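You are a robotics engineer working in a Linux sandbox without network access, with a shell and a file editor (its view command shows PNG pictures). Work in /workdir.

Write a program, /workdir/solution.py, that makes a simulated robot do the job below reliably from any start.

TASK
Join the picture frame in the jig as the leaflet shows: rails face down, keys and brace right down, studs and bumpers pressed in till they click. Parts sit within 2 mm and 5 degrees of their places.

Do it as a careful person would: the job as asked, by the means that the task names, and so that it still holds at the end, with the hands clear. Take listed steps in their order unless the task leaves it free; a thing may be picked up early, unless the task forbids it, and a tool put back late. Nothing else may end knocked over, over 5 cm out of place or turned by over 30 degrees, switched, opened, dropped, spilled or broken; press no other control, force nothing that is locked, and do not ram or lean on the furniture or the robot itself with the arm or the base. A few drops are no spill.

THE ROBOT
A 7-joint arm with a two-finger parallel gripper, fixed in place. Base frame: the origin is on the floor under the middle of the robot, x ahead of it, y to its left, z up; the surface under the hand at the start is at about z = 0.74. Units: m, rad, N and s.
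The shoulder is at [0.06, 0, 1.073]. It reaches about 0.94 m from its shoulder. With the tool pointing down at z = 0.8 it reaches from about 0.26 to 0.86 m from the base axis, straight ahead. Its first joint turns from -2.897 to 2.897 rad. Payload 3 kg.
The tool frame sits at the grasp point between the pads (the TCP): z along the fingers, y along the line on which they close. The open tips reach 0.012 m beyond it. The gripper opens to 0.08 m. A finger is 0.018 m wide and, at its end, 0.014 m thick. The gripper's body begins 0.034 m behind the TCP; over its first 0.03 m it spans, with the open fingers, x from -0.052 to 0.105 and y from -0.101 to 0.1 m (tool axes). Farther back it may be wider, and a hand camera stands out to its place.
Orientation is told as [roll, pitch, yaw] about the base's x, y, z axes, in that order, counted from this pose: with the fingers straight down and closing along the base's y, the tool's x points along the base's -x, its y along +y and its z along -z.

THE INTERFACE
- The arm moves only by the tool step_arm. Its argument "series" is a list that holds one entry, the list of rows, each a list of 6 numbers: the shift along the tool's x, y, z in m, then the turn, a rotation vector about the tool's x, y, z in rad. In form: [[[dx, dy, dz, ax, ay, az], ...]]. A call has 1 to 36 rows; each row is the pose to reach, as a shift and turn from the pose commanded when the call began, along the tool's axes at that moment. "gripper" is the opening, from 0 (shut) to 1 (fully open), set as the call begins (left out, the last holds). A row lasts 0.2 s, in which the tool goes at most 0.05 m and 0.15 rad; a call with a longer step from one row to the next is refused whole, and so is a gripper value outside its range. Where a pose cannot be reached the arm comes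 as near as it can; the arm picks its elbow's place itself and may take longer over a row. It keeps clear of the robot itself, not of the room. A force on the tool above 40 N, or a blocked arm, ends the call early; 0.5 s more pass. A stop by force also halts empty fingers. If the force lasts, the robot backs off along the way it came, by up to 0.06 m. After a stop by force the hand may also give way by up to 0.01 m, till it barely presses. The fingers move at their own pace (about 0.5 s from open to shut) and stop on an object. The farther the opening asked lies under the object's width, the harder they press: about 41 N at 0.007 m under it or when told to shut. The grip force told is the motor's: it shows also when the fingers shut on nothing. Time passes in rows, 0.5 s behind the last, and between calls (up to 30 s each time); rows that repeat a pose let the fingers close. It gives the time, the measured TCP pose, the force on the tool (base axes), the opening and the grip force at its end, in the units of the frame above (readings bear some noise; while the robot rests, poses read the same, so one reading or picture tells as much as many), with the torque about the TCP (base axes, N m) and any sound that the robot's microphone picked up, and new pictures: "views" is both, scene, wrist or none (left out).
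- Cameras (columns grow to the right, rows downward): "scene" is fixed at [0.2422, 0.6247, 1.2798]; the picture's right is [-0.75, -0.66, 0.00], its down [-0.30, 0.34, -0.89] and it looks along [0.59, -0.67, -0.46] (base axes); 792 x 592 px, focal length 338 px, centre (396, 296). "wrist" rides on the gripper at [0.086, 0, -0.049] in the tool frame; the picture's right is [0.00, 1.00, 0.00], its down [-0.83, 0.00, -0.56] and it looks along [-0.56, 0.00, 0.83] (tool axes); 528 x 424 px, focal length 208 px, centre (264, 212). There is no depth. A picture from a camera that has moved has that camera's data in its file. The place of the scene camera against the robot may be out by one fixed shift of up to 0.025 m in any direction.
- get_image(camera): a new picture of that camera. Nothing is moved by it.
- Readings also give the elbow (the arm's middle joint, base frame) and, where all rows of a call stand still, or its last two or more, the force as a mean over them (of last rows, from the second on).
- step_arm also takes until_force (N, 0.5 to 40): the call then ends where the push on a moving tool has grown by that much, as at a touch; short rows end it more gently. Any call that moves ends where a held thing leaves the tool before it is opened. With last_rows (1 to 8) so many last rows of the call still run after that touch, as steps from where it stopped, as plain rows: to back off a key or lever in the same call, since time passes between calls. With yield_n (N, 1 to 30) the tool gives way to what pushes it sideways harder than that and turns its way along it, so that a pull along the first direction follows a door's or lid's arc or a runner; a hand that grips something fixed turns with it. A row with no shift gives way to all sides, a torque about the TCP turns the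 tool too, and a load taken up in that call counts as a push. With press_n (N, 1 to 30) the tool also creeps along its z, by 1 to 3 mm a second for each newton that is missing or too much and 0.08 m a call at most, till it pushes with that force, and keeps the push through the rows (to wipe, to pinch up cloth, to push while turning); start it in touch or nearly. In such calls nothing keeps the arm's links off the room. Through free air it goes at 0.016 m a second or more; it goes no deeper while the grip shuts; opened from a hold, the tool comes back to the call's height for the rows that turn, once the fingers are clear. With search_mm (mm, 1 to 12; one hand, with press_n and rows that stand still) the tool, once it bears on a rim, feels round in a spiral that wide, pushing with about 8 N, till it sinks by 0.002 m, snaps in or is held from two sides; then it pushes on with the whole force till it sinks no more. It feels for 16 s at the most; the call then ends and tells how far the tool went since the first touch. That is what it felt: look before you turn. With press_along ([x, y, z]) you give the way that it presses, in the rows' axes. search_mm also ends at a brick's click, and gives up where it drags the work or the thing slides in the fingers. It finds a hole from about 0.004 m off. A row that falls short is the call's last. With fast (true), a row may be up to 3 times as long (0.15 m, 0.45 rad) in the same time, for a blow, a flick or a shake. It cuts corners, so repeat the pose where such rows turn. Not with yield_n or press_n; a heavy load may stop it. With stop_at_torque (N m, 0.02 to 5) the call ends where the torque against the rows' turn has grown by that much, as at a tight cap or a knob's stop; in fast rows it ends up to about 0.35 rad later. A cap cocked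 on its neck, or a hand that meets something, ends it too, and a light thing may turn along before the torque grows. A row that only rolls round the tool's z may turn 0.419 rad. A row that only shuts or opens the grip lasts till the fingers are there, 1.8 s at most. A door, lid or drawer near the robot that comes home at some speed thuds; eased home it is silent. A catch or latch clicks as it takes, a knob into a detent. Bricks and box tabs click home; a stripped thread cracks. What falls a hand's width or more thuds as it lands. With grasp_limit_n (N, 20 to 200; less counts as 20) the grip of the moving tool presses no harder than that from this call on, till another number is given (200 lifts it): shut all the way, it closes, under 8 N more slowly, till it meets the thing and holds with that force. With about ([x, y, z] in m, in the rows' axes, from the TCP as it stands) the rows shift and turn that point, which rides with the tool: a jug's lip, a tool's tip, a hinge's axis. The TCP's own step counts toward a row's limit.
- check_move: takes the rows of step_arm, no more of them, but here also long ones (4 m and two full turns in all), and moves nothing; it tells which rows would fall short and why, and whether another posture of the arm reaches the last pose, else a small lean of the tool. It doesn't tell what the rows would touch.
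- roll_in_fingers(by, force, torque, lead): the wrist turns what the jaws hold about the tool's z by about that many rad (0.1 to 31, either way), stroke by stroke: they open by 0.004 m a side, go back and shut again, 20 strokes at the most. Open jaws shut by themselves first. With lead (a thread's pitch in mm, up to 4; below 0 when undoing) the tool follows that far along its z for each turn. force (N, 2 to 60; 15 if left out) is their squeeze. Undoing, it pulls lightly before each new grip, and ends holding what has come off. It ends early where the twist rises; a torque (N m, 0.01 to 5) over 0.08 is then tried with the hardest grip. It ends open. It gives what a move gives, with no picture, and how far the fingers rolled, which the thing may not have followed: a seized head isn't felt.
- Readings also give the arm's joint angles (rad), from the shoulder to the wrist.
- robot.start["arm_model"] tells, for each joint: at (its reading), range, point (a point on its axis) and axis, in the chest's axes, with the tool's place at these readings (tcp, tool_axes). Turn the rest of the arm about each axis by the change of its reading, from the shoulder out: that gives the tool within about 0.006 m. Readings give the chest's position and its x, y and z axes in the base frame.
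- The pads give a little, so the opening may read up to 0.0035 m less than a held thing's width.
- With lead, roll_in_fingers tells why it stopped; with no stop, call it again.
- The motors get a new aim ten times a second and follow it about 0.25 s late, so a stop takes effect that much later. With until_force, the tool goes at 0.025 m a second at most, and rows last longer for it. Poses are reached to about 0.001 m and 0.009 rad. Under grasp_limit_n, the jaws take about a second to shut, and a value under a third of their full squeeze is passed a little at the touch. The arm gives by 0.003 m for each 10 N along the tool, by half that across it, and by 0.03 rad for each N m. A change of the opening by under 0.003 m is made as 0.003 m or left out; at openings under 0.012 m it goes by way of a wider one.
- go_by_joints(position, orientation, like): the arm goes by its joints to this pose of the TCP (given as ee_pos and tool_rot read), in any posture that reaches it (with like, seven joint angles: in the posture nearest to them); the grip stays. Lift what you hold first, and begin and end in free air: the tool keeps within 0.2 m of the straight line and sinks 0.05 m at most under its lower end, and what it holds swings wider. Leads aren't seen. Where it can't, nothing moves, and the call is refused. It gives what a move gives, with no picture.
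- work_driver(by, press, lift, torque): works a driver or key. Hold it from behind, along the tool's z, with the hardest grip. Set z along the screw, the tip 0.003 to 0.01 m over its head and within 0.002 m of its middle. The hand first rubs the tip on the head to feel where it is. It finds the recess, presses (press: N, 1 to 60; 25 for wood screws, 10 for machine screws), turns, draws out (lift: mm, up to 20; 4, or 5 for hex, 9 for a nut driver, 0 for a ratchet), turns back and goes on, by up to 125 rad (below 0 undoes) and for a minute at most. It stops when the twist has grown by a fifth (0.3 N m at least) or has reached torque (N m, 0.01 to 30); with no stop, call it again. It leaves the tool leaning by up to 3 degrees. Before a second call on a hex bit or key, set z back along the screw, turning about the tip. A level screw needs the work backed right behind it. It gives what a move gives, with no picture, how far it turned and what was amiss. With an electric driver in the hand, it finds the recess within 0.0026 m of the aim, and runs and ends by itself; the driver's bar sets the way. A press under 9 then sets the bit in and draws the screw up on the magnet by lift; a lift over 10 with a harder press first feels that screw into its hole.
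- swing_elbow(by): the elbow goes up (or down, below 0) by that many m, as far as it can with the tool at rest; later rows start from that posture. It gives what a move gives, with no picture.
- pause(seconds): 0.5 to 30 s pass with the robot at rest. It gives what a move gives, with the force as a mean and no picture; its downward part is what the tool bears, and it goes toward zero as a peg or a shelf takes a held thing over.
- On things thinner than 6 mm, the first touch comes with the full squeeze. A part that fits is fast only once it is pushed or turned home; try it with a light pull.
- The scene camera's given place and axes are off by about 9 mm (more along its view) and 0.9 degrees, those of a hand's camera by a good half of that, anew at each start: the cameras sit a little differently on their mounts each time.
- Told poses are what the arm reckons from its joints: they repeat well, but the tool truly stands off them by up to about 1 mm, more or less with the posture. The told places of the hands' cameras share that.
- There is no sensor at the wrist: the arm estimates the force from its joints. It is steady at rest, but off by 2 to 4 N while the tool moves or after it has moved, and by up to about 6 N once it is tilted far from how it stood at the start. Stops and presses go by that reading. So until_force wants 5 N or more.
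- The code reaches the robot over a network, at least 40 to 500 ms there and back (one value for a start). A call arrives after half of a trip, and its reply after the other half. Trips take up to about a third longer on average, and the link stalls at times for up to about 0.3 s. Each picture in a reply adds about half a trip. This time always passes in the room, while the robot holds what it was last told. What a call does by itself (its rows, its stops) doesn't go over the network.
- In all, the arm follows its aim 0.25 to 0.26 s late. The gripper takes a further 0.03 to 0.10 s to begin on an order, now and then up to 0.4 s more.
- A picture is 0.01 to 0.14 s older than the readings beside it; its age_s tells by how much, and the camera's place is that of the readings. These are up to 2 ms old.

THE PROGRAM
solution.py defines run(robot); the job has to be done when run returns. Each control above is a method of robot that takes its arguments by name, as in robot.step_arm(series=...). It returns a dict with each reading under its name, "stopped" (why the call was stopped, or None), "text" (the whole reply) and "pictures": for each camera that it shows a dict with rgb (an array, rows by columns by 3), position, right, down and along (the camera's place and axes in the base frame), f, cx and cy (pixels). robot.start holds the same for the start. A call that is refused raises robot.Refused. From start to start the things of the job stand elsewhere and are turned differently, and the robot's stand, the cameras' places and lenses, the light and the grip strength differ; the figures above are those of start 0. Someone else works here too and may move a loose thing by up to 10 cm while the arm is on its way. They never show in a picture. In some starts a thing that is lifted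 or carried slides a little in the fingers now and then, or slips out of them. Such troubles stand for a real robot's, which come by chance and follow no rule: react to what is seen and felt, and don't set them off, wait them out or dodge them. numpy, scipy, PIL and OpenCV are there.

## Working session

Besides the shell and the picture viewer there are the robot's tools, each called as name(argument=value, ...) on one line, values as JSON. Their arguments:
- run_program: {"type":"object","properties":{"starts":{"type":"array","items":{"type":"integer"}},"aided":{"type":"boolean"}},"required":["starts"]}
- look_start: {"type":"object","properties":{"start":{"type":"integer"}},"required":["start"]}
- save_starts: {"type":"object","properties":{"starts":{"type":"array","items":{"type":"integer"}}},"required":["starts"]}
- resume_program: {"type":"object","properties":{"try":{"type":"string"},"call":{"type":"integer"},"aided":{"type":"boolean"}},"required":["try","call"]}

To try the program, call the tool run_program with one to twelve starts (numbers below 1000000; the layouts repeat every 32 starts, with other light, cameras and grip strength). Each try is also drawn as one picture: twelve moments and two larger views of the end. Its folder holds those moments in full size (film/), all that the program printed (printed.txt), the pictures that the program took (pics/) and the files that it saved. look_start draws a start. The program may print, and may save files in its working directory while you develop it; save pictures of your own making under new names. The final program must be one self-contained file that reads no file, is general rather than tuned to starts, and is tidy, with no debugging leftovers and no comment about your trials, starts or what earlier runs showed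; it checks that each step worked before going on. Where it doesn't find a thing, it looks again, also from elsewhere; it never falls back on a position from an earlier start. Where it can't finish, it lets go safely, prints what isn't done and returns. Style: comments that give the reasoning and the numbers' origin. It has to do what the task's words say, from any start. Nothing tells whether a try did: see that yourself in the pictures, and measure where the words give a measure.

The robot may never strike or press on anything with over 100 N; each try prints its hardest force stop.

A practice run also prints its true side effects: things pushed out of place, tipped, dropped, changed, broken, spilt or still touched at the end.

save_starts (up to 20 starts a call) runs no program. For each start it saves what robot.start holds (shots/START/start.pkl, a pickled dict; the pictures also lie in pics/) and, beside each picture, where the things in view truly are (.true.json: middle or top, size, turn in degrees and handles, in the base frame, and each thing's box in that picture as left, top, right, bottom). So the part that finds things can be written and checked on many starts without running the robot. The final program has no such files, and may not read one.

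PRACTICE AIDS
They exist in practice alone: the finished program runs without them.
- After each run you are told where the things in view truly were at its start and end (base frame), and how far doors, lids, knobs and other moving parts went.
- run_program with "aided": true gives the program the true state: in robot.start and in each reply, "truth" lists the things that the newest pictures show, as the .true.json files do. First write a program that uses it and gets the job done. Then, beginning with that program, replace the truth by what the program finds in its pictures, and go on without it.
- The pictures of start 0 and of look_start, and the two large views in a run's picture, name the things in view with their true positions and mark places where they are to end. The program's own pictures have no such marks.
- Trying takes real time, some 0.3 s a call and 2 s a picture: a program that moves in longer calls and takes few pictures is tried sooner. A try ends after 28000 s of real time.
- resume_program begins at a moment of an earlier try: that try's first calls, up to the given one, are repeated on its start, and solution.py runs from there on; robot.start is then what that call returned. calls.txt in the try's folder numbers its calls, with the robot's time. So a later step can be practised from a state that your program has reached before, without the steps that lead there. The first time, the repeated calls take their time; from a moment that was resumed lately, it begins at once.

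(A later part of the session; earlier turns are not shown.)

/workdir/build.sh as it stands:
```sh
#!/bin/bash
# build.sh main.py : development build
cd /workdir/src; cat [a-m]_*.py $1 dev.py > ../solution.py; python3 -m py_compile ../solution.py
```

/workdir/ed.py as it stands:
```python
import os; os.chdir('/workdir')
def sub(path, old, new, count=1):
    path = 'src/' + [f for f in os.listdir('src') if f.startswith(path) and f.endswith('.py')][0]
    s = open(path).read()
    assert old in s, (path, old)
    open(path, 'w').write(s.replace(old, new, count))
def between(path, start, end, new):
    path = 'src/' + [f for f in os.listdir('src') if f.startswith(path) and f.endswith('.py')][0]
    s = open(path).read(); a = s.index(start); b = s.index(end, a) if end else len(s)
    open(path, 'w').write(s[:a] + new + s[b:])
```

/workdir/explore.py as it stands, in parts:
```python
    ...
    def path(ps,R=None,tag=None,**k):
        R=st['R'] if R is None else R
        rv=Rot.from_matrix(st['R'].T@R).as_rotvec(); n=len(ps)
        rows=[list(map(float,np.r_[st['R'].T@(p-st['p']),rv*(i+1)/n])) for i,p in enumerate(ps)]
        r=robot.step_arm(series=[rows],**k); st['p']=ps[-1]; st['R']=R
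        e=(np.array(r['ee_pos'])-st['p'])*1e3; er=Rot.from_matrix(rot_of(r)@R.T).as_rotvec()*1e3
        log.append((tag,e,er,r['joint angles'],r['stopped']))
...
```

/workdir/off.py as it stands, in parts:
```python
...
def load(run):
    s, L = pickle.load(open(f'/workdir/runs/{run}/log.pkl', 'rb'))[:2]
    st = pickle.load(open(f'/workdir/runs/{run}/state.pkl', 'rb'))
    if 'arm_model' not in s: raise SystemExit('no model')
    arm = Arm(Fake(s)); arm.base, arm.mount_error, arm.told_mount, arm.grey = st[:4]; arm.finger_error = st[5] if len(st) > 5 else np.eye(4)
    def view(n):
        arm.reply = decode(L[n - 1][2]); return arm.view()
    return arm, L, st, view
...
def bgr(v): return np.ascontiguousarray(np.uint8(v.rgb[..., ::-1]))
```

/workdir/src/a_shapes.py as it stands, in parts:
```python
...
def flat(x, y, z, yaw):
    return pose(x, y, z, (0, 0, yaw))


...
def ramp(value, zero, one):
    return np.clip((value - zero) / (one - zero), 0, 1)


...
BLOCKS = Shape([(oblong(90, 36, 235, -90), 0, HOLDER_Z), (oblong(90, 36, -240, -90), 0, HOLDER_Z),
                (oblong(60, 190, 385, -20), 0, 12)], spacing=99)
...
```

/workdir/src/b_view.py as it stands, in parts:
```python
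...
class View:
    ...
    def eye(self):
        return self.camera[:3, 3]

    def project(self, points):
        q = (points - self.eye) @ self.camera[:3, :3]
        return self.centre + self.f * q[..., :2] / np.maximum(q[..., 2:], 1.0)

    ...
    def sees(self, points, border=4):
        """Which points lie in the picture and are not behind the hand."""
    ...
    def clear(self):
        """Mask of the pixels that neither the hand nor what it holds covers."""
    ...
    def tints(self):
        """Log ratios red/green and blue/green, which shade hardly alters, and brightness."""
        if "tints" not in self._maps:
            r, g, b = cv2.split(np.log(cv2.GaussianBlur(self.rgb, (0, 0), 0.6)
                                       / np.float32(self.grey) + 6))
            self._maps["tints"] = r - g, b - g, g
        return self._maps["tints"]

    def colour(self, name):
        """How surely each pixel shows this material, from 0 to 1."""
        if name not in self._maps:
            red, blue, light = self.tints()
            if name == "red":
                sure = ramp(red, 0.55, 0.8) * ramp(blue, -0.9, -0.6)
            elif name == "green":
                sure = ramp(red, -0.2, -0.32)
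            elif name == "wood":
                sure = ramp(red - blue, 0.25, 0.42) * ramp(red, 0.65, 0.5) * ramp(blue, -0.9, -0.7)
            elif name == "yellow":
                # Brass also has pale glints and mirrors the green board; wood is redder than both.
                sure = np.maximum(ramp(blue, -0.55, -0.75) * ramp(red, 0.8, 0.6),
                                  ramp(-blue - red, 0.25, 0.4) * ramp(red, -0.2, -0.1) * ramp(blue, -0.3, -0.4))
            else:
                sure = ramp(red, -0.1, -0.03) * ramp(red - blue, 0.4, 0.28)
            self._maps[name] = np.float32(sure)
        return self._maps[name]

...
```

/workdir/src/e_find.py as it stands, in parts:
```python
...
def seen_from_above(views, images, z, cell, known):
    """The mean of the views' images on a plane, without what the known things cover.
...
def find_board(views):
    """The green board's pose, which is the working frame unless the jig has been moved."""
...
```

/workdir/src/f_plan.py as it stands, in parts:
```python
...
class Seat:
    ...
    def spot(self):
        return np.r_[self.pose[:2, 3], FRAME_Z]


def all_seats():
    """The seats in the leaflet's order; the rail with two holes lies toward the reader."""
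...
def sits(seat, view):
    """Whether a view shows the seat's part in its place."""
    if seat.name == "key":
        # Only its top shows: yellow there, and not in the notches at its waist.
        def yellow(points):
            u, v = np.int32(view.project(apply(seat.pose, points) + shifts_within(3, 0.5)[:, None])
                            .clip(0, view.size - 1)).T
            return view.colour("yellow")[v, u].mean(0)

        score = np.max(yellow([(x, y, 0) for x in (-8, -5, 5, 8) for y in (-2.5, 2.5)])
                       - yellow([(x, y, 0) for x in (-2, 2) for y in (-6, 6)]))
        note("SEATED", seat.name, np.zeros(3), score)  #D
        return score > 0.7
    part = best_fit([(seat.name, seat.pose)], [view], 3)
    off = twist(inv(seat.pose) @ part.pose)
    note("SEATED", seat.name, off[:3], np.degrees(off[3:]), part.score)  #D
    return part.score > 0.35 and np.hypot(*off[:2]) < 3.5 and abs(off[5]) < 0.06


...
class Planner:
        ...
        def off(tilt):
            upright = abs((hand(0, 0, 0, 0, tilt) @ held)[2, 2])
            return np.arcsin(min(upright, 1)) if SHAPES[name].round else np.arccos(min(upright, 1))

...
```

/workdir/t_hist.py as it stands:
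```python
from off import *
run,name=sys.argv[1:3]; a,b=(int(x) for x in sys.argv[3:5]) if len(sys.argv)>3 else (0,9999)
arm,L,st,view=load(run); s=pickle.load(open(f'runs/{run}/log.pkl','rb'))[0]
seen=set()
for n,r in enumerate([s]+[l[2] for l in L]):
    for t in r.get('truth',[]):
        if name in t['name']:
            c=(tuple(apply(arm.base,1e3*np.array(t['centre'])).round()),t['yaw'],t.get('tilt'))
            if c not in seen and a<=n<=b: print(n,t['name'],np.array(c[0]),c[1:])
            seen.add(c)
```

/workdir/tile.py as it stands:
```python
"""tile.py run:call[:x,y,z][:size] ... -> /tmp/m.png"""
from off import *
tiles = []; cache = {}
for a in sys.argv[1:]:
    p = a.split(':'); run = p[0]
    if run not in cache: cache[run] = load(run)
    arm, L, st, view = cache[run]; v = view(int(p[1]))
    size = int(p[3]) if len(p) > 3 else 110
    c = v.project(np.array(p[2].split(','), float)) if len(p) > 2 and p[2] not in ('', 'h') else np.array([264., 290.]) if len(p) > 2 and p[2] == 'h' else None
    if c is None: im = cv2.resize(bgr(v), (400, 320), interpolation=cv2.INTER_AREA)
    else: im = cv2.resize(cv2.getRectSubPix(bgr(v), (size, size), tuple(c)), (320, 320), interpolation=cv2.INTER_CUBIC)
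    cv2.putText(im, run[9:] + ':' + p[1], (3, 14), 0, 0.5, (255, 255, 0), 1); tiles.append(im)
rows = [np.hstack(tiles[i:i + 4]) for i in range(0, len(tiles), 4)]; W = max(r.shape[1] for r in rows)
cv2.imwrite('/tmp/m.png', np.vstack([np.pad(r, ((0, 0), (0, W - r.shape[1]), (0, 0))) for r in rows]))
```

```bash
cd /workdir; python3 - <<'E' | cut -c1-150
import sys; sys.path.insert(0,'/workdir')
from off import *
import off
for run in ['013_start1','013_start6']:
    arm,L,st,view=load(run); t=time.time()
    n0=next(int(l.split()[0][1:]) for l in open(f'/workdir/runs/{run}/notes.txt') if 'fingers' in l)
    vs=[view(n) for n in range(n0+1,n0+9) if L[n-1][2]['pictures']][:6]; find_board(vs); print(time.time()-t)
    log=[]; n_=off.note; off.note=lambda *a: log.append(round(float(a[-1]),2))
    for l in open(f'/workdir/runs/{run}/notes.txt'):
        if 'SEATED key' in l:
            v=view(int(l.split()[0][1:])); log.clear(); [bool(sits(s,v)) for s in all_seats()[4:8]]; print(log)
    off.note=n_
E
```

```text
#0 board [-201.9   351.47] -26.77 0.12 0.18 55
0.3004491329193115
[1.0, 0.0, 0.71, 0.59]
[0.0, 1.0, 0.44, 0.61]
[0.0, 0.0, 1.0, 0.0]
[0.04, 0.0, 0.03, 1.0]
#0 board [-175.25  412.18] -29.86 0.12 0.35 40
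0.2823982238769531
[1.0, 0.0, 0.0, 0.28]
[0.0, 1.0, 0.49, 0.24]
[0.0, 0.0, 1.0, 0.0]
[0.0, 0.0, 0.0, 1.0]
```

```bash
cd /workdir; python3 - <<'E' | cut -c1-150
import sys; sys.path.insert(0,'/workdir')
from off import *
ims=[]
for run in ['013_start1','013_start6']:
    arm,L,st,view=load(run); t=time.time()
    n0=next(int(l.split()[0][1:]) for l in open(f'/workdir/runs/{run}/notes.txt') if 'fingers' in l)
    vs=[view(n) for n in range(n0+1,n0+9) if L[n-1][2]['pictures']][:6]
    red,valid=seen_from_above(vs,[v.tints()[0] for v in vs],0,5.0,[])
    print(red[int((420+150)/5),int((680+330)/5)],red[int((420-100)/5),int((680-400)/5)],red[int((420-250)/5),int((680+200)/5)])
    g,valid=seen_from_above(vs,[v.colour('green') for v in vs],0,5.0,[])
    ims.append(np.hstack([np.clip(128+red*250,0,255)*valid,g*200+valid*50])[::-1])
cv2.imwrite('/tmp/m.png',cv2.resize(np.uint8(np.vstack(ims)),None,fx=2,fy=2))
E
```

```text
-0.2294524 0.31786558 0.051841356
-0.22250661 -0.2126331 0.09224887
```

View /tmp/m.png

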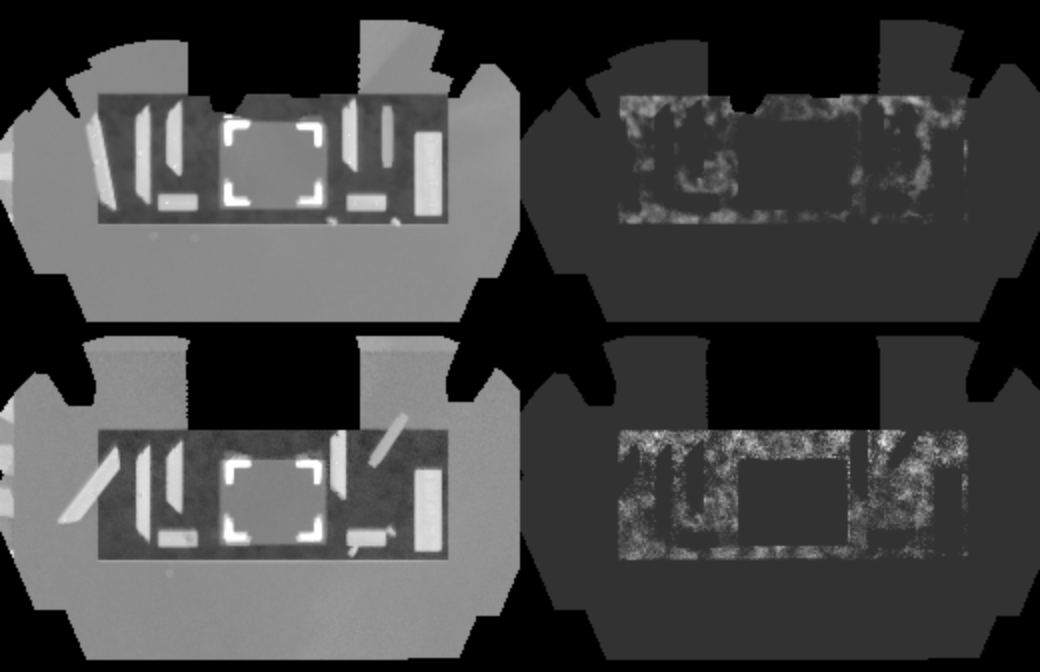

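```bash
cd /workdir; python3 - <<'E'
from ed import *
sub('b_',"ramp(red, -0.2, -0.32)","ramp(red, -0.06, -0.15)")
sub('f_',"        return score > 0.7\n","        return score > 0.7 and view.sees(seat.spot[None])[0]\n")
E
./build.sh; python3 - <<'E' | cut -c1-150
import sys; sys.path.insert(0,'/workdir')
from off import *
for run in ['013_start1','013_start6','013_start0','013_start4']:
    arm,L,st,view=load(run); t=time.time()
    n0=next(int(l.split()[0][1:]) for l in open(f'/workdir/runs/{run}/notes.txt') if 'fingers' in l)
    vs=[view(n) for n in range(n0+1,n0+9) if L[n-1][2]['pictures']][:6]; find_board(vs)
    D=flat(60,-50,0,0.2)
    for v in vs: v.camera=D@v.camera; v.tool=D@v.tool; v._maps={}
    find_board(vs)
E
```

```text
#0 board [1.22 1.49] 0.03 0.47 0.62 266
#0 board [ 61.11 -48.26] 11.49 0.50 0.62 266
#0 board [-1.17  1.74] 0.17 0.50 0.56 238
#0 board [ 58.87 -50.19] 11.31 0.58 0.71 235
#0 board [-1.16  0.46] -0.04 0.47 0.74 228
#0 board [ 58.86 -49.8 ] 11.42 0.53 0.74 227
#0 board [-0.8   1.69] -0.37 0.44 0.54 260
#0 board [ 59.08 -48.61] 11.07 0.48 0.56 260
```

run_program(starts=[7,11,12,20,21,26,27,28], aided=true)

```text
start 7: the program ran to its end; ended at 604 s after 314 calls; force stops 0; side effects: none; picture: runs/014_start7/film.png
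truly, at the start (base frame, m): bottom rail middle [0.25, 0.775, 0.759], turned 45.0 degrees; plain rail middle [0.303, 0.722, 0.759], turned 45.0 degrees; short rail middle [0.396, 0.691, 0.759], turned -105.0 degrees; short rail middle [0.706, 0.39, 0.759], turned 45.0 degrees; dovetail key middle [0.725, 0.138, 0.768], turned -45.0 degrees; dovetail key middle [0.76, 0.174, 0.768], turned -45.0 degrees; dovetail key middle [0.795, 0.209, 0.768], turned -45.0 degrees; dovetail key middle [0.831, 0.244, 0.768], turned -45.0 degrees; pine brace middle [0.771, 0.326, 0.756], turned -45.0 degrees; hanging stud middle [0.556, 0.206, 0.752], turned -145.0 degrees; rubber bumper middle [0.232, 0.574, 0.759], turned 25.0 degrees; hanging stud middle [0.582, 0.161, 0.748], turned -172.0 degrees; rubber bumper middle [0.336, 0.472, 0.759], turned 19.0 degrees; corner jig middle [0.52, 0.478, 0.759], turned -45.0 degrees; green work board middle [0.534, 0.492, 0.751], turned -45.0 degrees
truly, at the end (base frame, m): bottom rail middle [0.472, 0.43, 0.771], turned -45.0 degrees; plain rail middle [0.569, 0.527, 0.771], turned 135.0 degrees; short rail middle [0.45, 0.549, 0.771], turned -135.0 degrees; short rail middle [0.591, 0.408, 0.771], turned 45.0 degrees; dovetail key middle [0.542, 0.36, 0.775], turned -2.0 degrees; dovetail key middle [0.401, 0.5, 0.775], turned -91.0 degrees; dovetail key middle [0.499, 0.597, 0.775], turned -3.0 degrees; dovetail key middle [0.639, 0.457, 0.775], turned -90.0 degrees; pine brace middle [0.52, 0.479, 0.775], turned -45.0 degrees; hanging stud middle [0.448, 0.55, 0.786], turned 164.0 degrees; rubber bumper middle [0.514, 0.385, 0.784], turned 25.0 degrees; hanging stud middle [0.592, 0.406, 0.786], turned -55.0 degrees; rubber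 bumper middle [0.426, 0.472, 0.784], turned 19.0 degrees; corner jig middle [0.52, 0.478, 0.759], turned -45.0 degrees; green work board middle [0.534, 0.492, 0.751], turned -45.0 degrees; joining leaflet middle [0.724, 0.682, 0.873], turned -45.0 degrees
Trying again: a move was refused: 32 is not a number from 1 to 30.

start 11: the program ran to its end; ended at 1209 s after 479 calls; force stops 4, the hardest at 43 N; side effects: none; picture: runs/014_start11/film.png
truly, at the start (base frame, m): bottom rail middle [0.677, 0.403, 0.759], turned -168.0 degrees; plain rail middle [0.675, 0.296, 0.759], turned 0.0 degrees; short rail middle [0.703, 0.202, 0.759], turned 169.0 degrees; short rail middle [0.725, -0.224, 0.759], turned 0.0 degrees; dovetail key middle [0.56, -0.415, 0.768], turned -90.0 degrees; dovetail key middle [0.61, -0.415, 0.768], turned -90.0 degrees; dovetail key middle [0.66, -0.415, 0.768], turned -90.0 degrees; dovetail key middle [0.71, -0.415, 0.768], turned -90.0 degrees; pine brace middle [0.725, -0.315, 0.756], turned -90.0 degrees; hanging stud middle [0.48, -0.191, 0.748], turned -163.0 degrees; rubber bumper middle [0.565, 0.235, 0.764], turned -90.0 degrees; hanging stud middle [0.53, -0.283, 0.757], turned 177.0 degrees; rubber bumper middle [0.53, 0.175, 0.758], turned -86.0 degrees
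truly, at the end (base frame, m): bottom rail middle [0.588, -0.03, 0.771], turned -90.0 degrees; plain rail middle [0.726, -0.03, 0.771], turned 90.0 degrees; short rail middle [0.656, 0.069, 0.771], turned 180.0 degrees; short rail middle [0.657, -0.13, 0.771], turned 0.0 degrees; dovetail key middle [0.587, 0.069, 0.775], turned -137.0 degrees; dovetail key middle [0.588, -0.129, 0.775], turned -47.0 degrees; dovetail key middle [0.726, 0.069, 0.775], turned -46.0 degrees; dovetail key middle [0.726, -0.13, 0.775], turned -134.0 degrees; pine brace middle [0.656, -0.03, 0.775], turned -90.0 degrees; hanging stud middle [0.656, 0.071, 0.786], turned 53.0 degrees; rubber bumper middle [0.643, 0.177, 0.758], turned 141.0 degrees; hanging stud middle [0.657, -0.132, 0.786], turned -79.0 degrees; rubber bumper middle [0.585, 0.032, 0.784], turned 146.0 degrees; corner jig middle [0.656, -0.03, 0.759], turned -90.0 degrees; green work board middle [0.675, -0.03, 0.751], turned -90.0 degrees; joining leaflet middle [0.949, -0.029, 0.873], turned -90.0 degrees
Trying again: held so, the bumper can't be brought to its place.
Trying again: a move was refused: 32 is not a number from 1 to 30.
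Trying again: a move was refused: 32 is not a number from 1 to 30.
Trying again: the bumper sits askew in the fingers.
Trying again: the part slipped out of the fingers.
Trying again: the bumper did not find its way in.
Trying again: the bumper did not find its way in.
Trying again: the bumper sits askew in the fingers.
Trying again: the bumper is not where it was.
Trying again: the arm fell short ().
Trying again: the bumper did not find its way in.
Trying again: the bumper did not find its way in.
Giving up: the bumper would not go in.  Not done: bumper, bumper

start 12: the program ran to its end; ended at 697 s after 326 calls; force stops 0; side effects: none; picture: runs/014_start12/film.png
truly, at the start (base frame, m): bottom rail middle [0.625, 0.421, 0.759], turned 0.0 degrees; plain rail middle [0.625, 0.346, 0.759], turned 0.0 degrees; short rail middle [0.665, 0.271, 0.759], turned 0.0 degrees; short rail middle [0.675, -0.174, 0.759], turned 0.0 degrees; dovetail key middle [0.51, -0.365, 0.768], turned -90.0 degrees; dovetail key middle [0.56, -0.365, 0.768], turned -90.0 degrees; dovetail key middle [0.61, -0.365, 0.768], turned -90.0 degrees; dovetail key middle [0.66, -0.365, 0.768], turned -90.0 degrees; pine brace middle [0.675, -0.265, 0.756], turned -90.0 degrees; hanging stud middle [0.406, -0.161, 0.748], turned 170.0 degrees; rubber bumper middle [0.45, 0.209, 0.75], turned -93.0 degrees; hanging stud middle [0.445, -0.29, 0.752], turned 145.0 degrees; rubber bumper middle [0.428, 0.147, 0.75], turned 7.0 degrees; corner jig middle [0.605, 0.02, 0.759], turned -90.0 degrees; green work board middle [0.625, 0.02, 0.751], turned -90.0 degrees
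truly, at the end (base frame, m): bottom rail middle [0.537, 0.02, 0.771], turned -90.0 degrees; plain rail middle [0.675, 0.02, 0.771], turned 90.0 degrees; short rail middle [0.606, 0.12, 0.771], turned 180.0 degrees; short rail middle [0.606, -0.079, 0.771], turned 0.0 degrees; dovetail key middle [0.537, 0.119, 0.775], turned -135.0 degrees; dovetail key middle [0.537, -0.079, 0.775], turned -45.0 degrees; dovetail key middle [0.675, 0.12, 0.775], turned -44.0 degrees; dovetail key middle [0.675, -0.079, 0.775], turned -135.0 degrees; pine brace middle [0.606, 0.02, 0.775], turned -90.0 degrees; hanging stud middle [0.606, 0.122, 0.786], turned -73.0 degrees; rubber bumper middle [0.535, 0.082, 0.784], turned -108.0 degrees; hanging stud middle [0.606, -0.081, 0.786], turned -60.0 degrees; rubber bumper middle [0.535, -0.042, 0.784], turned -13.0 degrees; corner jig middle [0.605, 0.02, 0.759], turned -90.0 degrees; green work board middle [0.625, 0.02, 0.751], turned -90.0 degrees; joining leaflet middle [0.895, 0.02, 0.873], turned -90.0 degrees
Trying again: the key is not where it was.
Trying again: a move was refused: 32 is not a number from 1 to 30.

start 20: the program ran to its end; ended at 665 s after 331 calls; force stops 0; side effects: none; picture: runs/014_start20/film.png
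truly, at the start (base frame, m): bottom rail middle [0.212, 0.77, 0.759], turned -159.0 degrees; plain rail middle [0.303, 0.722, 0.759], turned 45.0 degrees; short rail middle [0.384, 0.697, 0.759], turned 45.0 degrees; short rail middle [0.706, 0.39, 0.759], turned 45.0 degrees; dovetail key middle [0.725, 0.138, 0.768], turned -45.0 degrees; dovetail key middle [0.76, 0.174, 0.768], turned -45.0 degrees; dovetail key middle [0.795, 0.209, 0.768], turned -45.0 degrees; dovetail key middle [0.831, 0.244, 0.768], turned -45.0 degrees; pine brace middle [0.771, 0.326, 0.756], turned -45.0 degrees; hanging stud middle [0.498, 0.242, 0.748], turned 129.0 degrees; rubber bumper middle [0.249, 0.574, 0.759], turned 154.0 degrees; hanging stud middle [0.622, 0.194, 0.757], turned 172.0 degrees; rubber bumper middle [0.271, 0.474, 0.75], turned -108.0 degrees
truly, at the end (base frame, m): bottom rail middle [0.472, 0.429, 0.771], turned -45.0 degrees; plain rail middle [0.569, 0.527, 0.771], turned 135.0 degrees; short rail middle [0.45, 0.548, 0.771], turned -135.0 degrees; short rail middle [0.591, 0.408, 0.772], turned 45.0 degrees; dovetail key middle [0.542, 0.359, 0.775], turned 1.0 degrees; dovetail key middle [0.402, 0.499, 0.775], turned -90.0 degrees; dovetail key middle [0.499, 0.596, 0.775], turned 0.0 degrees; dovetail key middle [0.64, 0.457, 0.775], turned -90.0 degrees; pine brace middle [0.521, 0.478, 0.775], turned -45.0 degrees; hanging stud middle [0.449, 0.55, 0.786], turned 124.0 degrees; rubber bumper middle [0.514, 0.384, 0.784], turned 168.0 degrees; hanging stud middle [0.593, 0.406, 0.786], turned -47.0 degrees; rubber bumper middle [0.427, 0.472, 0.784], turned 90.0 degrees; corner jig middle [0.52, 0.478, 0.759], turned -45.0 degrees; green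 work board middle [0.534, 0.492, 0.751], turned -45.0 degrees; joining leaflet middle [0.724, 0.682, 0.873], turned -45.0 degrees
Trying again: the short rail is not where it was.

start 21: the program ran to its end; ended at 670 s after 324 calls; force stops 0; side effects: none; picture: runs/014_start21/film.png
truly, at the start (base frame, m): bottom rail middle [0.629, 0.443, 0.759], turned -157.0 degrees; plain rail middle [0.625, 0.346, 0.759], turned 0.0 degrees; short rail middle [0.665, 0.271, 0.759], turned 0.0 degrees; short rail middle [0.675, -0.174, 0.759], turned 0.0 degrees; dovetail key middle [0.51, -0.365, 0.768], turned -90.0 degrees; dovetail key middle [0.56, -0.365, 0.768], turned -90.0 degrees; dovetail key middle [0.61, -0.365, 0.768], turned -90.0 degrees; dovetail key middle [0.66, -0.365, 0.768], turned -90.0 degrees; pine brace middle [0.675, -0.265, 0.756], turned -90.0 degrees; hanging stud middle [0.408, -0.239, 0.748], turned -42.0 degrees; rubber bumper middle [0.48, 0.298, 0.758], turned -84.0 degrees; hanging stud middle [0.426, -0.311, 0.748], turned -125.0 degrees; rubber bumper middle [0.432, 0.246, 0.75], turned 115.0 degrees; corner jig middle [0.605, 0.02, 0.759], turned -90.0 degrees; green work board middle [0.625, 0.02, 0.751], turned -90.0 degrees
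truly, at the end (base frame, m): bottom rail middle [0.537, 0.021, 0.771], turned -90.0 degrees; plain rail middle [0.674, 0.02, 0.771], turned 90.0 degrees; short rail middle [0.606, 0.119, 0.771], turned 180.0 degrees; short rail middle [0.605, -0.079, 0.771], turned 0.0 degrees; dovetail key middle [0.536, -0.079, 0.775], turned -47.0 degrees; dovetail key middle [0.537, 0.12, 0.775], turned -136.0 degrees; dovetail key middle [0.674, 0.119, 0.775], turned -45.0 degrees; dovetail key middle [0.674, -0.079, 0.775], turned -135.0 degrees; pine brace middle [0.605, 0.021, 0.775], turned -90.0 degrees; hanging stud middle [0.606, 0.122, 0.786], turned 67.0 degrees; rubber bumper middle [0.534, -0.041, 0.784], turned 134.0 degrees; hanging stud middle [0.605, -0.081, 0.786], turned -102.0 degrees; rubber bumper middle [0.534, 0.083, 0.784], turned 95.0 degrees; corner jig middle [0.605, 0.02, 0.759], turned -90.0 degrees; green work board middle [0.625, 0.02, 0.751], turned -90.0 degrees; joining leaflet middle [0.895, 0.02, 0.873], turned -90.0 degrees
Trying again: the bumper sits askew in the fingers.

start 26: the program ran to its end; ended at 688 s after 327 calls; force stops 0; side effects: none; picture: runs/014_start26/film.png
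truly, at the start (base frame, m): bottom rail middle [0.343, 0.701, 0.759], turned -132.0 degrees; plain rail middle [0.374, 0.651, 0.759], turned 45.0 degrees; short rail middle [0.455, 0.626, 0.759], turned 45.0 degrees; short rail middle [0.777, 0.319, 0.759], turned 45.0 degrees; dovetail key middle [0.795, 0.067, 0.768], turned -45.0 degrees; dovetail key middle [0.831, 0.103, 0.768], turned -45.0 degrees; dovetail key middle [0.866, 0.138, 0.768], turned -45.0 degrees; dovetail key middle [0.902, 0.173, 0.768], turned -45.0 degrees; pine brace middle [0.841, 0.255, 0.756], turned -45.0 degrees; hanging stud middle [0.524, 0.22, 0.748], turned -18.0 degrees; rubber bumper middle [0.279, 0.522, 0.759], turned -72.0 degrees; hanging stud middle [0.66, 0.113, 0.748], turned -148.0 degrees; rubber bumper middle [0.322, 0.489, 0.759], turned 118.0 degrees; corner jig middle [0.59, 0.407, 0.759], turned -45.0 degrees; green work board middle [0.605, 0.421, 0.751], turned -45.0 degrees
truly, at the end (base frame, m): bottom rail middle [0.543, 0.359, 0.771], turned -45.0 degrees; plain rail middle [0.64, 0.456, 0.771], turned 135.0 degrees; short rail middle [0.521, 0.478, 0.771], turned -135.0 degrees; short rail middle [0.662, 0.337, 0.771], turned 45.0 degrees; dovetail key middle [0.613, 0.289, 0.775], turned 0.0 degrees; dovetail key middle [0.473, 0.429, 0.775], turned -90.0 degrees; dovetail key middle [0.57, 0.526, 0.775], turned -2.0 degrees; dovetail key middle [0.71, 0.386, 0.775], turned -88.0 degrees; pine brace middle [0.592, 0.408, 0.775], turned 135.0 degrees; hanging stud middle [0.519, 0.479, 0.786], turned 127.0 degrees; rubber bumper middle [0.585, 0.313, 0.784], turned -31.0 degrees; hanging stud middle [0.664, 0.335, 0.786], turned -49.0 degrees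; rubber bumper middle [0.497, 0.401, 0.784], turned 119.0 degrees; corner jig middle [0.591, 0.407, 0.759], turned -45.0 degrees; green work board middle [0.605, 0.421, 0.751], turned -45.0 degrees; joining leaflet middle [0.795, 0.611, 0.873], turned -45.0 degrees
Trying again: the plain rail is not where it was.
Trying again: the bumper sits askew in the fingers.

start 27: the program ran to its end; ended at 496 s after 238 calls; force stops 0; side effects: none; picture: runs/014_start27/film.png
truly, at the start (base frame, m): bottom rail middle [0.689, 0.324, 0.759], turned -168.0 degrees; plain rail middle [0.675, 0.246, 0.759], turned 0.0 degrees; short rail middle [0.715, 0.171, 0.759], turned 0.0 degrees; short rail middle [0.725, -0.274, 0.759], turned 0.0 degrees; dovetail key middle [0.56, -0.465, 0.768], turned -90.0 degrees; dovetail key middle [0.61, -0.465, 0.768], turned -90.0 degrees; dovetail key middle [0.66, -0.465, 0.768], turned -90.0 degrees; dovetail key middle [0.71, -0.465, 0.768], turned -90.0 degrees; pine brace middle [0.783, -0.396, 0.756], turned 157.0 degrees; hanging stud middle [0.534, -0.339, 0.757], turned 8.0 degrees; rubber bumper middle [0.48, 0.187, 0.75], turned -135.0 degrees; hanging stud middle [0.54, -0.375, 0.757], turned 125.0 degrees; rubber bumper middle [0.494, 0.093, 0.75], turned 23.0 degrees
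truly, at the end (base frame, m): bottom rail middle [0.586, -0.08, 0.771], turned -90.0 degrees; plain rail middle [0.724, -0.08, 0.771], turned 90.0 degrees; short rail middle [0.655, 0.019, 0.771], turned -180.0 degrees; short rail middle [0.654, -0.179, 0.771], turned 0.0 degrees; dovetail key middle [0.586, -0.18, 0.775], turned -44.0 degrees; dovetail key middle [0.724, -0.179, 0.775], turned 45.0 degrees; pine brace middle [0.655, -0.08, 0.775], turned 90.0 degrees; hanging stud middle [0.534, -0.339, 0.757], turned 8.0 degrees; rubber bumper middle [0.48, 0.187, 0.75], turned -135.0 degrees; hanging stud middle [0.54, -0.375, 0.757], turned 125.0 degrees; rubber bumper middle [0.494, 0.093, 0.75], turned 23.0 degrees; green work board middle [0.675, -0.08, 0.751], turned -90.0 degrees; corner jig middle [0.655, -0.08, 0.759], turned -90.0 degrees; joining leaflet middle [0.945, -0.08, 0.873], turned -90.0 degrees
Trying again: there is no room or reach for taking the stud.
Trying again: there is no room or reach for taking the stud.
Trying again: there is no room or reach for taking the stud.
Trying again: there is no room or reach for taking the stud.
Trying again: there is no room or reach for taking the stud.
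Trying again: there is no room or reach for taking the stud.
Trying again: there is no room or reach for taking the stud.
Trying again: there is no room or reach for taking the stud.
Trying again: there is no room or reach for taking the stud.
Trying again: there is no room or reach for taking the stud.
Trying again: there is no room or reach for taking the stud.
Trying again: there is no room or reach for taking the stud.
Trying again: there is no room or reach for taking the stud.
Trying again: there is no room or reach for taking the stud.
Giving up: the stud would not go in.  Not done: stud, stud, bumper, bumper

start 28: the program ran to its end; ended at 595 s after 185 calls; force stops 0; side effects: none; picture: runs/014_start28/film.png
truly, at the start (base frame, m): bottom rail middle [0.185, 0.784, 0.758], turned 22.0 degrees; plain rail middle [0.303, 0.722, 0.759], turned 45.0 degrees; short rail middle [0.423, 0.708, 0.759], turned 80.0 degrees; short rail middle [0.706, 0.39, 0.759], turned 45.0 degrees; dovetail key middle [0.725, 0.138, 0.768], turned -45.0 degrees; dovetail key middle [0.76, 0.174, 0.768], turned -45.0 degrees; dovetail key middle [0.795, 0.209, 0.768], turned -45.0 degrees; dovetail key middle [0.831, 0.244, 0.768], turned -45.0 degrees; pine brace middle [0.771, 0.326, 0.756], turned -45.0 degrees; hanging stud middle [0.5, 0.215, 0.748], turned 161.0 degrees; rubber bumper middle [0.219, 0.553, 0.75], turned -60.0 degrees; hanging stud middle [0.64, 0.104, 0.748], turned 60.0 degrees; rubber bumper middle [0.242, 0.515, 0.75], turned 174.0 degrees; corner jig middle [0.52, 0.478, 0.759], turned -45.0 degrees; green work board middle [0.534, 0.492, 0.751], turned -45.0 degrees
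truly, at the end (base frame, m): bottom rail middle [0.185, 0.784, 0.758], turned 22.0 degrees; plain rail middle [0.303, 0.722, 0.759], turned 45.0 degrees; short rail middle [0.423, 0.708, 0.759], turned 80.0 degrees; short rail middle [0.706, 0.39, 0.759], turned 45.0 degrees; dovetail key middle [0.725, 0.138, 0.768], turned -45.0 degrees; dovetail key middle [0.76, 0.174, 0.768], turned -45.0 degrees; dovetail key middle [0.795, 0.209, 0.768], turned -45.0 degrees; dovetail key middle [0.831, 0.244, 0.768], turned -45.0 degrees; pine brace middle [0.771, 0.326, 0.756], turned -45.0 degrees; hanging stud middle [0.5, 0.215, 0.748], turned 161.0 degrees; rubber bumper middle [0.219, 0.553, 0.75], turned -60.0 degrees; hanging stud middle [0.64, 0.104, 0.748], turned 60.0 degrees; rubber bumper middle [0.242, 0.515, 0.75], turned 174.0 degrees; corner jig middle [0.52, 0.478, 0.759], turned -45.0 degrees; green work board middle [0.534, 0.492, 0.751], turned -45.0 degrees; joining leaflet middle [0.715, 0.694, 0.873], turned -45.0 degrees
Trying again: the bottom rail is not where it was.
Trying again: no bottom rail is to be seen.
Trying again: the bottom rail is not where it was.
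Trying again: the bottom rail is not where it was.
Trying again: the bottom rail is not where it was.
Trying again: no bottom rail is to be seen.
Trying again: the bottom rail is not where it was.
Trying again: no bottom rail is to be seen.
Trying again: the bottom rail is not where it was.
Trying again: no bottom rail is to be seen.
Trying again: no bottom rail is to be seen.
Trying again: the bottom rail is not where it was.
Trying again: no bottom rail is to be seen.
Trying again: no bottom rail is to be seen.
Giving up: the bottom rail would not go in.  Not done: bottom rail, plain rail, short rail, short rail, key, key, key, key, brace, stud, stud, bumper, bumper
```

```bash
cd /workdir; python3 summ.py 014 | awk 'NF' | uniq -f1 | cut -c1-200 | head -90; python3 t_hist.py 014_start11 bumper | cut -c1-70 | head -50
```

```text
014_start7 f[ 0.46 0.25 -0.12] #15 board [2.16 1.66] 0.10 0.44 0.54 212 r0 r0 r0 r2 ke0 ke1 ke0 ke-1 br3 (s-7  0.36 -0.81) lay st0 P24T lay st-1 P24T 
   #269 bumper 0.26 x0.0 z0.0 t0 true x-0.6 z-1.8 3/0
   bu1 P24T bu1 P24T 
   #303 !a move was refused: 32 is not a number from 1 to 30
   P24T [#312 short off 0.6 sc 0.42] [#312 short off 1.1 sc 0.44] end#313
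014_start11 f[-0.64 -0.72 -1.03] r-0 r0 r0 P30F r0 ke6 (s-1 -0.17 -0.54) ke1 ke0 ke-1 br0 lay st0 P24T lay st-0 P24T 
   #270 bumper 0.73 x-1.1 z-1.6 t0 true x-0.7 z-0.0 93/90
   #270 !held so, the bumper can't be brought to its place
   lay bu0 P24T 
   #292 !a move was refused: 32 is not a number from 1 to 30
   P24T 
   #297 !a move was refused: 32 is not a number from 1 to 30
   #309 bumper 0.09 x-0.0 z-0.0 t0 true x-0.0 z0.5 1/0
   #309 !the bumper sits askew in the fingers
   lay 
   #310 !the part slipped out of the fingers
   lay bu11 (s11 1.31 3.81) 
   #343 bumper 0.44 x-4.2 z-2.9 t0 true x-4.4 z-0.8 5/0
   #343 !the bumper did not find its way in
   lay bu6 (s6 0.08 0.48) 
   #369 bumper 0.37 x-3.3 z-4.0 t0 true x-8.8 z-0.5 43/0
   #369 !the bumper did not find its way in
   lay bu7 (s7  3.84 -5.03) 
   #391 bumper 0.13 x0.0 z0.0 t0 true x-10.5 z0.2 50/1
   #391 !the bumper sits askew in the fingers
   lay 
   #397 !the bumper is not where it was
   #410 !the arm fell short ()
   lay lay 
   #439 bumper 0.22 x0.0 z0.0 t-0 true x-1.4 z-0.2 59/56
   bu10 (s10  3.94 -0.8 ) 
   #448 bumper 0.38 x-5.2 z-3.6 t-0 true x-5.0 z-3.1 5/0
   #448 !the bumper did not find its way in
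   lay bu11 (s10 -1.23 -0.94) 
   #472 bumper 0.20 x-0.0 z0.0 t-0 true x-6.0 z3.5 41/0
   #472 !the bumper did not find its way in
   end#477
014_start12 f[ 0.93 0.27 -0.12] #15 board [0.32 3.36] 0.55 0.49 0.57 174 r0 r0 
   #59 short 0.78 x1.8 z0.4 t-0 true x0.4 z1.6 0/0
   r-0 r0 ke0 ke-1 
   #132 !the key is not where it was
   #142 key 0.84 x0.0 z-0.0 t-0 true x20.1 z12.4 0/0
   ke0 ke-0 br0 lay st-0 P24T lay st-0 P24T lay 
   #283 bumper 0.23 x0.0 z0.0 t0 true x0.3 z-0.9 1/0
   #284 bumper 0.24 x-0.0 z-0.0 t-0 true x0.0 z-0.7 1/1
   bu-0 P24T 
   #293 !a move was refused: 32 is not a number from 1 to 30
   P24T bu-0 P24T [#324 short off 0.8 sc 0.42] end#325
014_start20 f[-0.27 0.38 -0.5 ] #16 board [-0.68  1.54] -0.05 0.47 0.67 209 r-0 r6 
   #55 !the short rail is not where it was
   r-0 r0 ke0 ke0 ke-1 ke-0 br5 (s-9 -1.52  0.4 ) lay st5 (s-3 -0.09 -0.66) P24T lay st3 (s-3  0.07 -0.35) P24T lay bu0 P24T bu1 P24T end#331
014_start21 f[-1.07 -0.38 0.69] #15 board [-0.57  2.86] 0.00 0.48 0.47 228 r1 r1 r1 r0 ke0 ke0 ke5 (s-1 -0.64 -2.24) ke-0 br-0 lay st5 (s-3 -0.75 -2.64) P24T lay st6 (s-2 -2.36  0.04) P24T bu0 P24T 
   #296 bumper 0.04 x0.0 z0.0 t0 true x-1.6 z-0.4 43/40
   #296 !the bumper sits askew in the fingers
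   lay bu5 (s-1  0.59 -0.54) P24T [#323 short off 0.4 sc 0.40] [#323 short off 0.5 sc 0.43] end#324
014_start26 f[-0.76 0.07 0.44] #15 board [1.67 1.24] 0.16 0.47 0.69 279 r-1 
   #35 !the plain rail is not where it was
   r-1 r3 r-0 ke6 (s-2 -0.82 -0.19) ke0 ke1 ke-1 br5 (s-8 -0.31 -1.41) lay st5 (s-3 -0.64 -0.1 ) P24T lay st4 (s-4  0.14 -2.47) P24T 
   #276 bumper 0.29 x-0.0 z-1.0 t-0 true x0.4 z-0.8 1/0
   bu-0 P24T 
   #294 bumper 0.16 x0.0 z0.0 t-0 true x1.1 z-1.6 2/0
   #294 !the bumper sits askew in the fingers
   lay bu4 (s-3 -1.28  0.29) P24T [#326 short off 1.1 sc 0.44] end#327
014_start27 f[-0.35 -0.12 -0.32] #16 board [-1.03  1.03] 0.07 0.48 0.61 242 r0 r0 r0 r-0 ke-0 ke0 ke5 (s-1 -1.43 -1.97) ke-0 lay br-0 
   #205 !there is no room or reach for taking the stud
   end#238
014_start28 f[-0.16 -0.96 -1.1 ] #15 board [-0.12  1.41] -0.11 0.47 0.57 214 
   #16 !the bottom rail is not where it was
   #32 !no bottom rail is to be seen
   #39 !the bottom rail is not where it was
   #77 !no bottom rail is to be seen
   #86 !the bottom rail is not where it was
   #104 !no bottom rail is to be seen
   #111 !the bottom rail is not where it was
   #127 !no bottom rail is to be seen
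   #152 !the bottom rail is not where it was
   #168 !no bottom rail is to be seen
   end#185
0 rubber bumper [-265.  -91.   14.] (-90.0, 0)
0 rubber bumper [-205. -126.    8.] (-86.0, 93)
269 rubber bumper [-204. -126.    8.] (-88.0, 93)
270 rubber bumper [-204. -126.   20.] (-88.0, 93)
271 rubber bumper [-200.  -22.   21.] (139.0, 93)
272 rubber bumper [-199.  -21.    8.] (139.0, 93)
273 rubber bumper [-200.  -22.    8.] (140.0, 93)
281 rubber bumper [-200.  -21.    8.] (141.0, 93)
282 rubber bumper [-199.  -21.   20.] (141.0, 93)
283 rubber bumper [-134. -110.   52.] (154.0, 43)
284 rubber bumper [-62. -73.  50.] (146.0, 3)
285 rubber bumper [-62. -72.  46.] (146.0, 3)
286 rubber bumper [-62. -72.  44.] (146.0, 3)
287 rubber bumper [-62. -73.  38.] (146.0, 3)
288 rubber bumper [-62. -72.  35.] (147.0, 0)
291 rubber bumper [-62. -72.  35.] (146.0, 0)
292 rubber bumper [-62. -71.  33.] (146.0, 0)
293 rubber bumper [-62. -71.  34.] (146.0, 0)
297 rubber bumper [-62. -70.  33.] (146.0, 0)
298 rubber bumper [-62. -70.  34.] (146.0, 0)
308 rubber bumper [-265.  -91.   15.] (-90.0, 1)
309 rubber bumper [-265.  -91.   27.] (-90.0, 1)
310 rubber bumper [-226.  -21.    9.] (-132.0, 180)
319 rubber bumper [-226.  -21.   10.] (-132.0, 180)
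320 rubber bumper [-226.  -21.   21.] (-132.0, 180)
321 rubber bumper [-249.  -21.   25.] (-96.0, 100)
322 rubber bumper [-249.  -21.   13.] (-94.0, 101)
323 rubber bumper [-248.  -20.    8.] (-118.0, 93)
332 rubber bumper [-247.  -21.    8.] (-123.0, 93)
333 rubber bumper [-247.  -21.   20.] (-123.0, 93)
334 rubber bumper [-99.  -1.  61.] (50.0, 58)
335 rubber bumper [-63. -69.  55.] (41.0, 6)
336 rubber bumper [-63. -68.  54.] (41.0, 6)
336 rubber bumper [-62. -70.  33.] (146.0, 1)
337 rubber bumper [-63. -67.  55.] (41.0, 4)
338 rubber bumper [-63. -67.  54.] (40.0, 4)
340 rubber bumper [-63. -66.  55.] (40.0, 4)
342 rubber bumper [-62. -65.  55.] (39.0, 4)
342 rubber bumper [-61. -70.  34.] (143.0, 0)
343 rubber bumper [-58. -64.  73.] (39.0, 5)
344 rubber bumper [-199.  -22.   21.] (158.0, 95)
345 rubber bumper [-200.  -22.    8.] (158.0, 95)
346 rubber bumper [-200.  -22.    8.] (152.0, 93)
358 rubber bumper [-200.  -22.    8.] (154.0, 93)
359 rubber bumper [-199.  -21.   19.] (154.0, 93)
360 rubber bumper [-135. -111.   51.] (131.0, 43)
361 rubber bumper [-67. -73.  52.] (130.0, 30)
362 rubber bumper [-65. -72.  51.] (131.0, 43)
362 rubber bumper [-61. -70.  33.] (143.0, 0)
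363 rubber bumper [-64. -72.  51.] (131.0, 47)
```

```bash
cd /workdir; grep -E "found|relocate|fit" runs/014_start28/notes.txt | head -24 | cut -c1-150; grep -E "found stud" runs/014_start27/notes.txt | head -4; python3 tile.py 014_start11:309:h 014_start21:296:h 014_start26:294:h 014_start12:284:h 014_start28:16 014_start28:39 014_start27:207:275,-115,8:160 014_start27:206:275,-115,8:160
```

```text
#9 calib [ -5.27  -2.85 -12.18] [-0.18  0.47 -0.75] jig [519.56 476.88 749.91] [ -0.06   0.01 -44.8 ] bias 0.45 found 0.99 551 rms 0.20 grey [106. 119
#15   fit pla 0.78 1.0, pla 0.78 1.0, pla 0.79 1.0, pla 0.78 1.0,
#15 found plain rail [-323.79   20.65   10.69] 90.05 up 1.00 0.79 True
#15   fit bot -0.04 1.0, bot -0.02 1.0, bot -0.04 1.0, bot -0.02 1.0,
#15 found bottom rail [287.08  58.61   9.65] -90.09 up 1.00 -0.02 False
#15   fit bot 0.06 1.0, bot 0.01 1.0, bot 0.06 1.0, bot 0.01 1.0,
#15 found bottom rail [287.11  93.98   9.97] -89.90 up 1.00 0.06 False
#15   fit bot 0.16 1.0, bot 0.16 1.0, bot 0.17 1.0, bot 0.17 1.0,
#15 found bottom rail [196.57  40.13  10.28] 90.30 up 1.00 0.17 False
#15   fit bot 0.40 1.0, bot 0.42 1.0, bot 0.41 1.0, bot 0.40 1.0,
#15 found bottom rail [195.96  99.4   10.32] 90.40 up 1.00 0.42 True
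#15   fit sho 0.26 1.0, sho 0.26 1.0, sho 0.22 1.0, sho 0.19 1.0,
#15 found short rail [287.08  64.32   9.77] -89.94 up 1.00 0.26 False
#15   fit sho 0.20 1.0, sho 0.20 1.0, sho 0.20 1.0, sho 0.11 1.0,
#15 found short rail [287.18  79.78   9.9 ] -90.15 up 1.00 0.20 False
#15   fit sho 0.06 1.0, sho 0.05 1.0, sho 0.08 1.0, sho 0.05 1.0,
#15 found short rail [287.19  45.29   9.87] -89.95 up 1.00 0.08 False
#15   fit sho 0.68 1.0, sho 0.68 1.0, sho 0.68 1.0, sho 0.68 1.0,
#15 found short rail [-462.7   -47.17    7.5 ] 67.02 up 0.99 0.68 True
#15   fit sho 0.26 1.0, sho 0.26 1.0, sho 0.22 1.0, sho 0.19 1.0,
#15 found short rail [287.08  64.32   9.77] -89.94 up 1.00 0.26 False
#15   fit sho 0.20 1.0, sho 0.20 1.0, sho 0.20 1.0, sho 0.11 1.0,
#15 found short rail [287.18  79.78   9.9 ] -90.15 up 1.00 0.20 False
#15   fit sho 0.06 1.0, sho 0.05 1.0, sho 0.08 1.0, sho 0.05 1.0,
#16 found stud [ 295.23 -114.78    7.97] 34.92 up 0.00 0.62 True
#16 found stud [ 259.52 -121.06    7.83] -76.61 up 0.00 0.38 True
#207 found stud [ 259.76 -121.03    7.93] 103.62 up -0.00 0.44 True
#209 found stud [ 259.46 -121.25    7.9 ] 103.98 up -0.00 0.45 True
```

View /tmp/m.png

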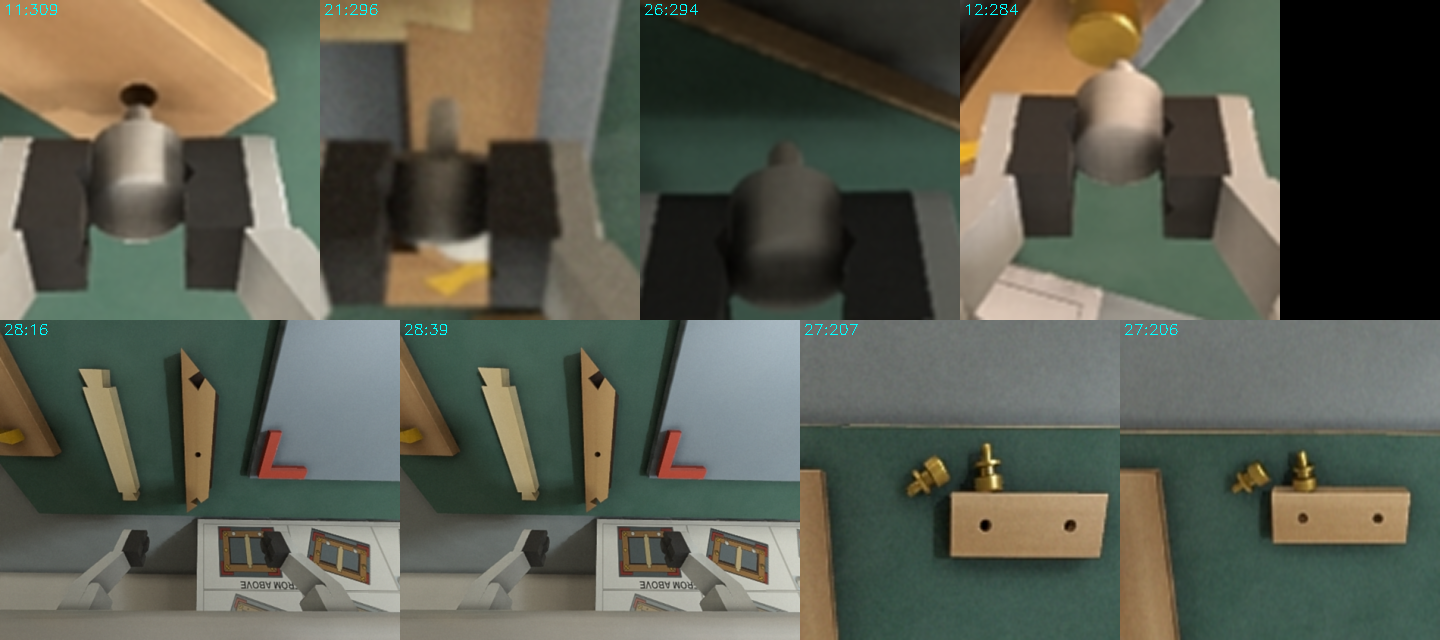

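```bash
cd /workdir; python3 - <<'E' | cut -c1-150
import sys; sys.path.insert(0,'/workdir')
from off import *
run='014_start28'
arm,L,st,view=load(run)
vs=[view(n) for n in range(10,16)]
w,valid=seen_from_above(vs,[v.colour('wood') for v in vs],16,3.0,[(BLOCKS,np.eye(4))])
a=cv2.cvtColor(np.uint8(w*200+valid*50)[::-1],cv2.COLOR_GRAY2BGR)
a=cv2.resize(a,(656,424))
cv2.imwrite('/tmp/m.png',np.hstack([a,bgr(vs[4])]))
v=vs[4]; u,vv=np.int32(v.project(np.array([-462,-47,18.])))
print([t[vv,u] for t in v.tints()], arm.grey)
E
```

```text
[np.float32(0.29355335), np.float32(-0.3940091), np.float32(5.080785)] [0.8907563 1.        1.0504202]
```

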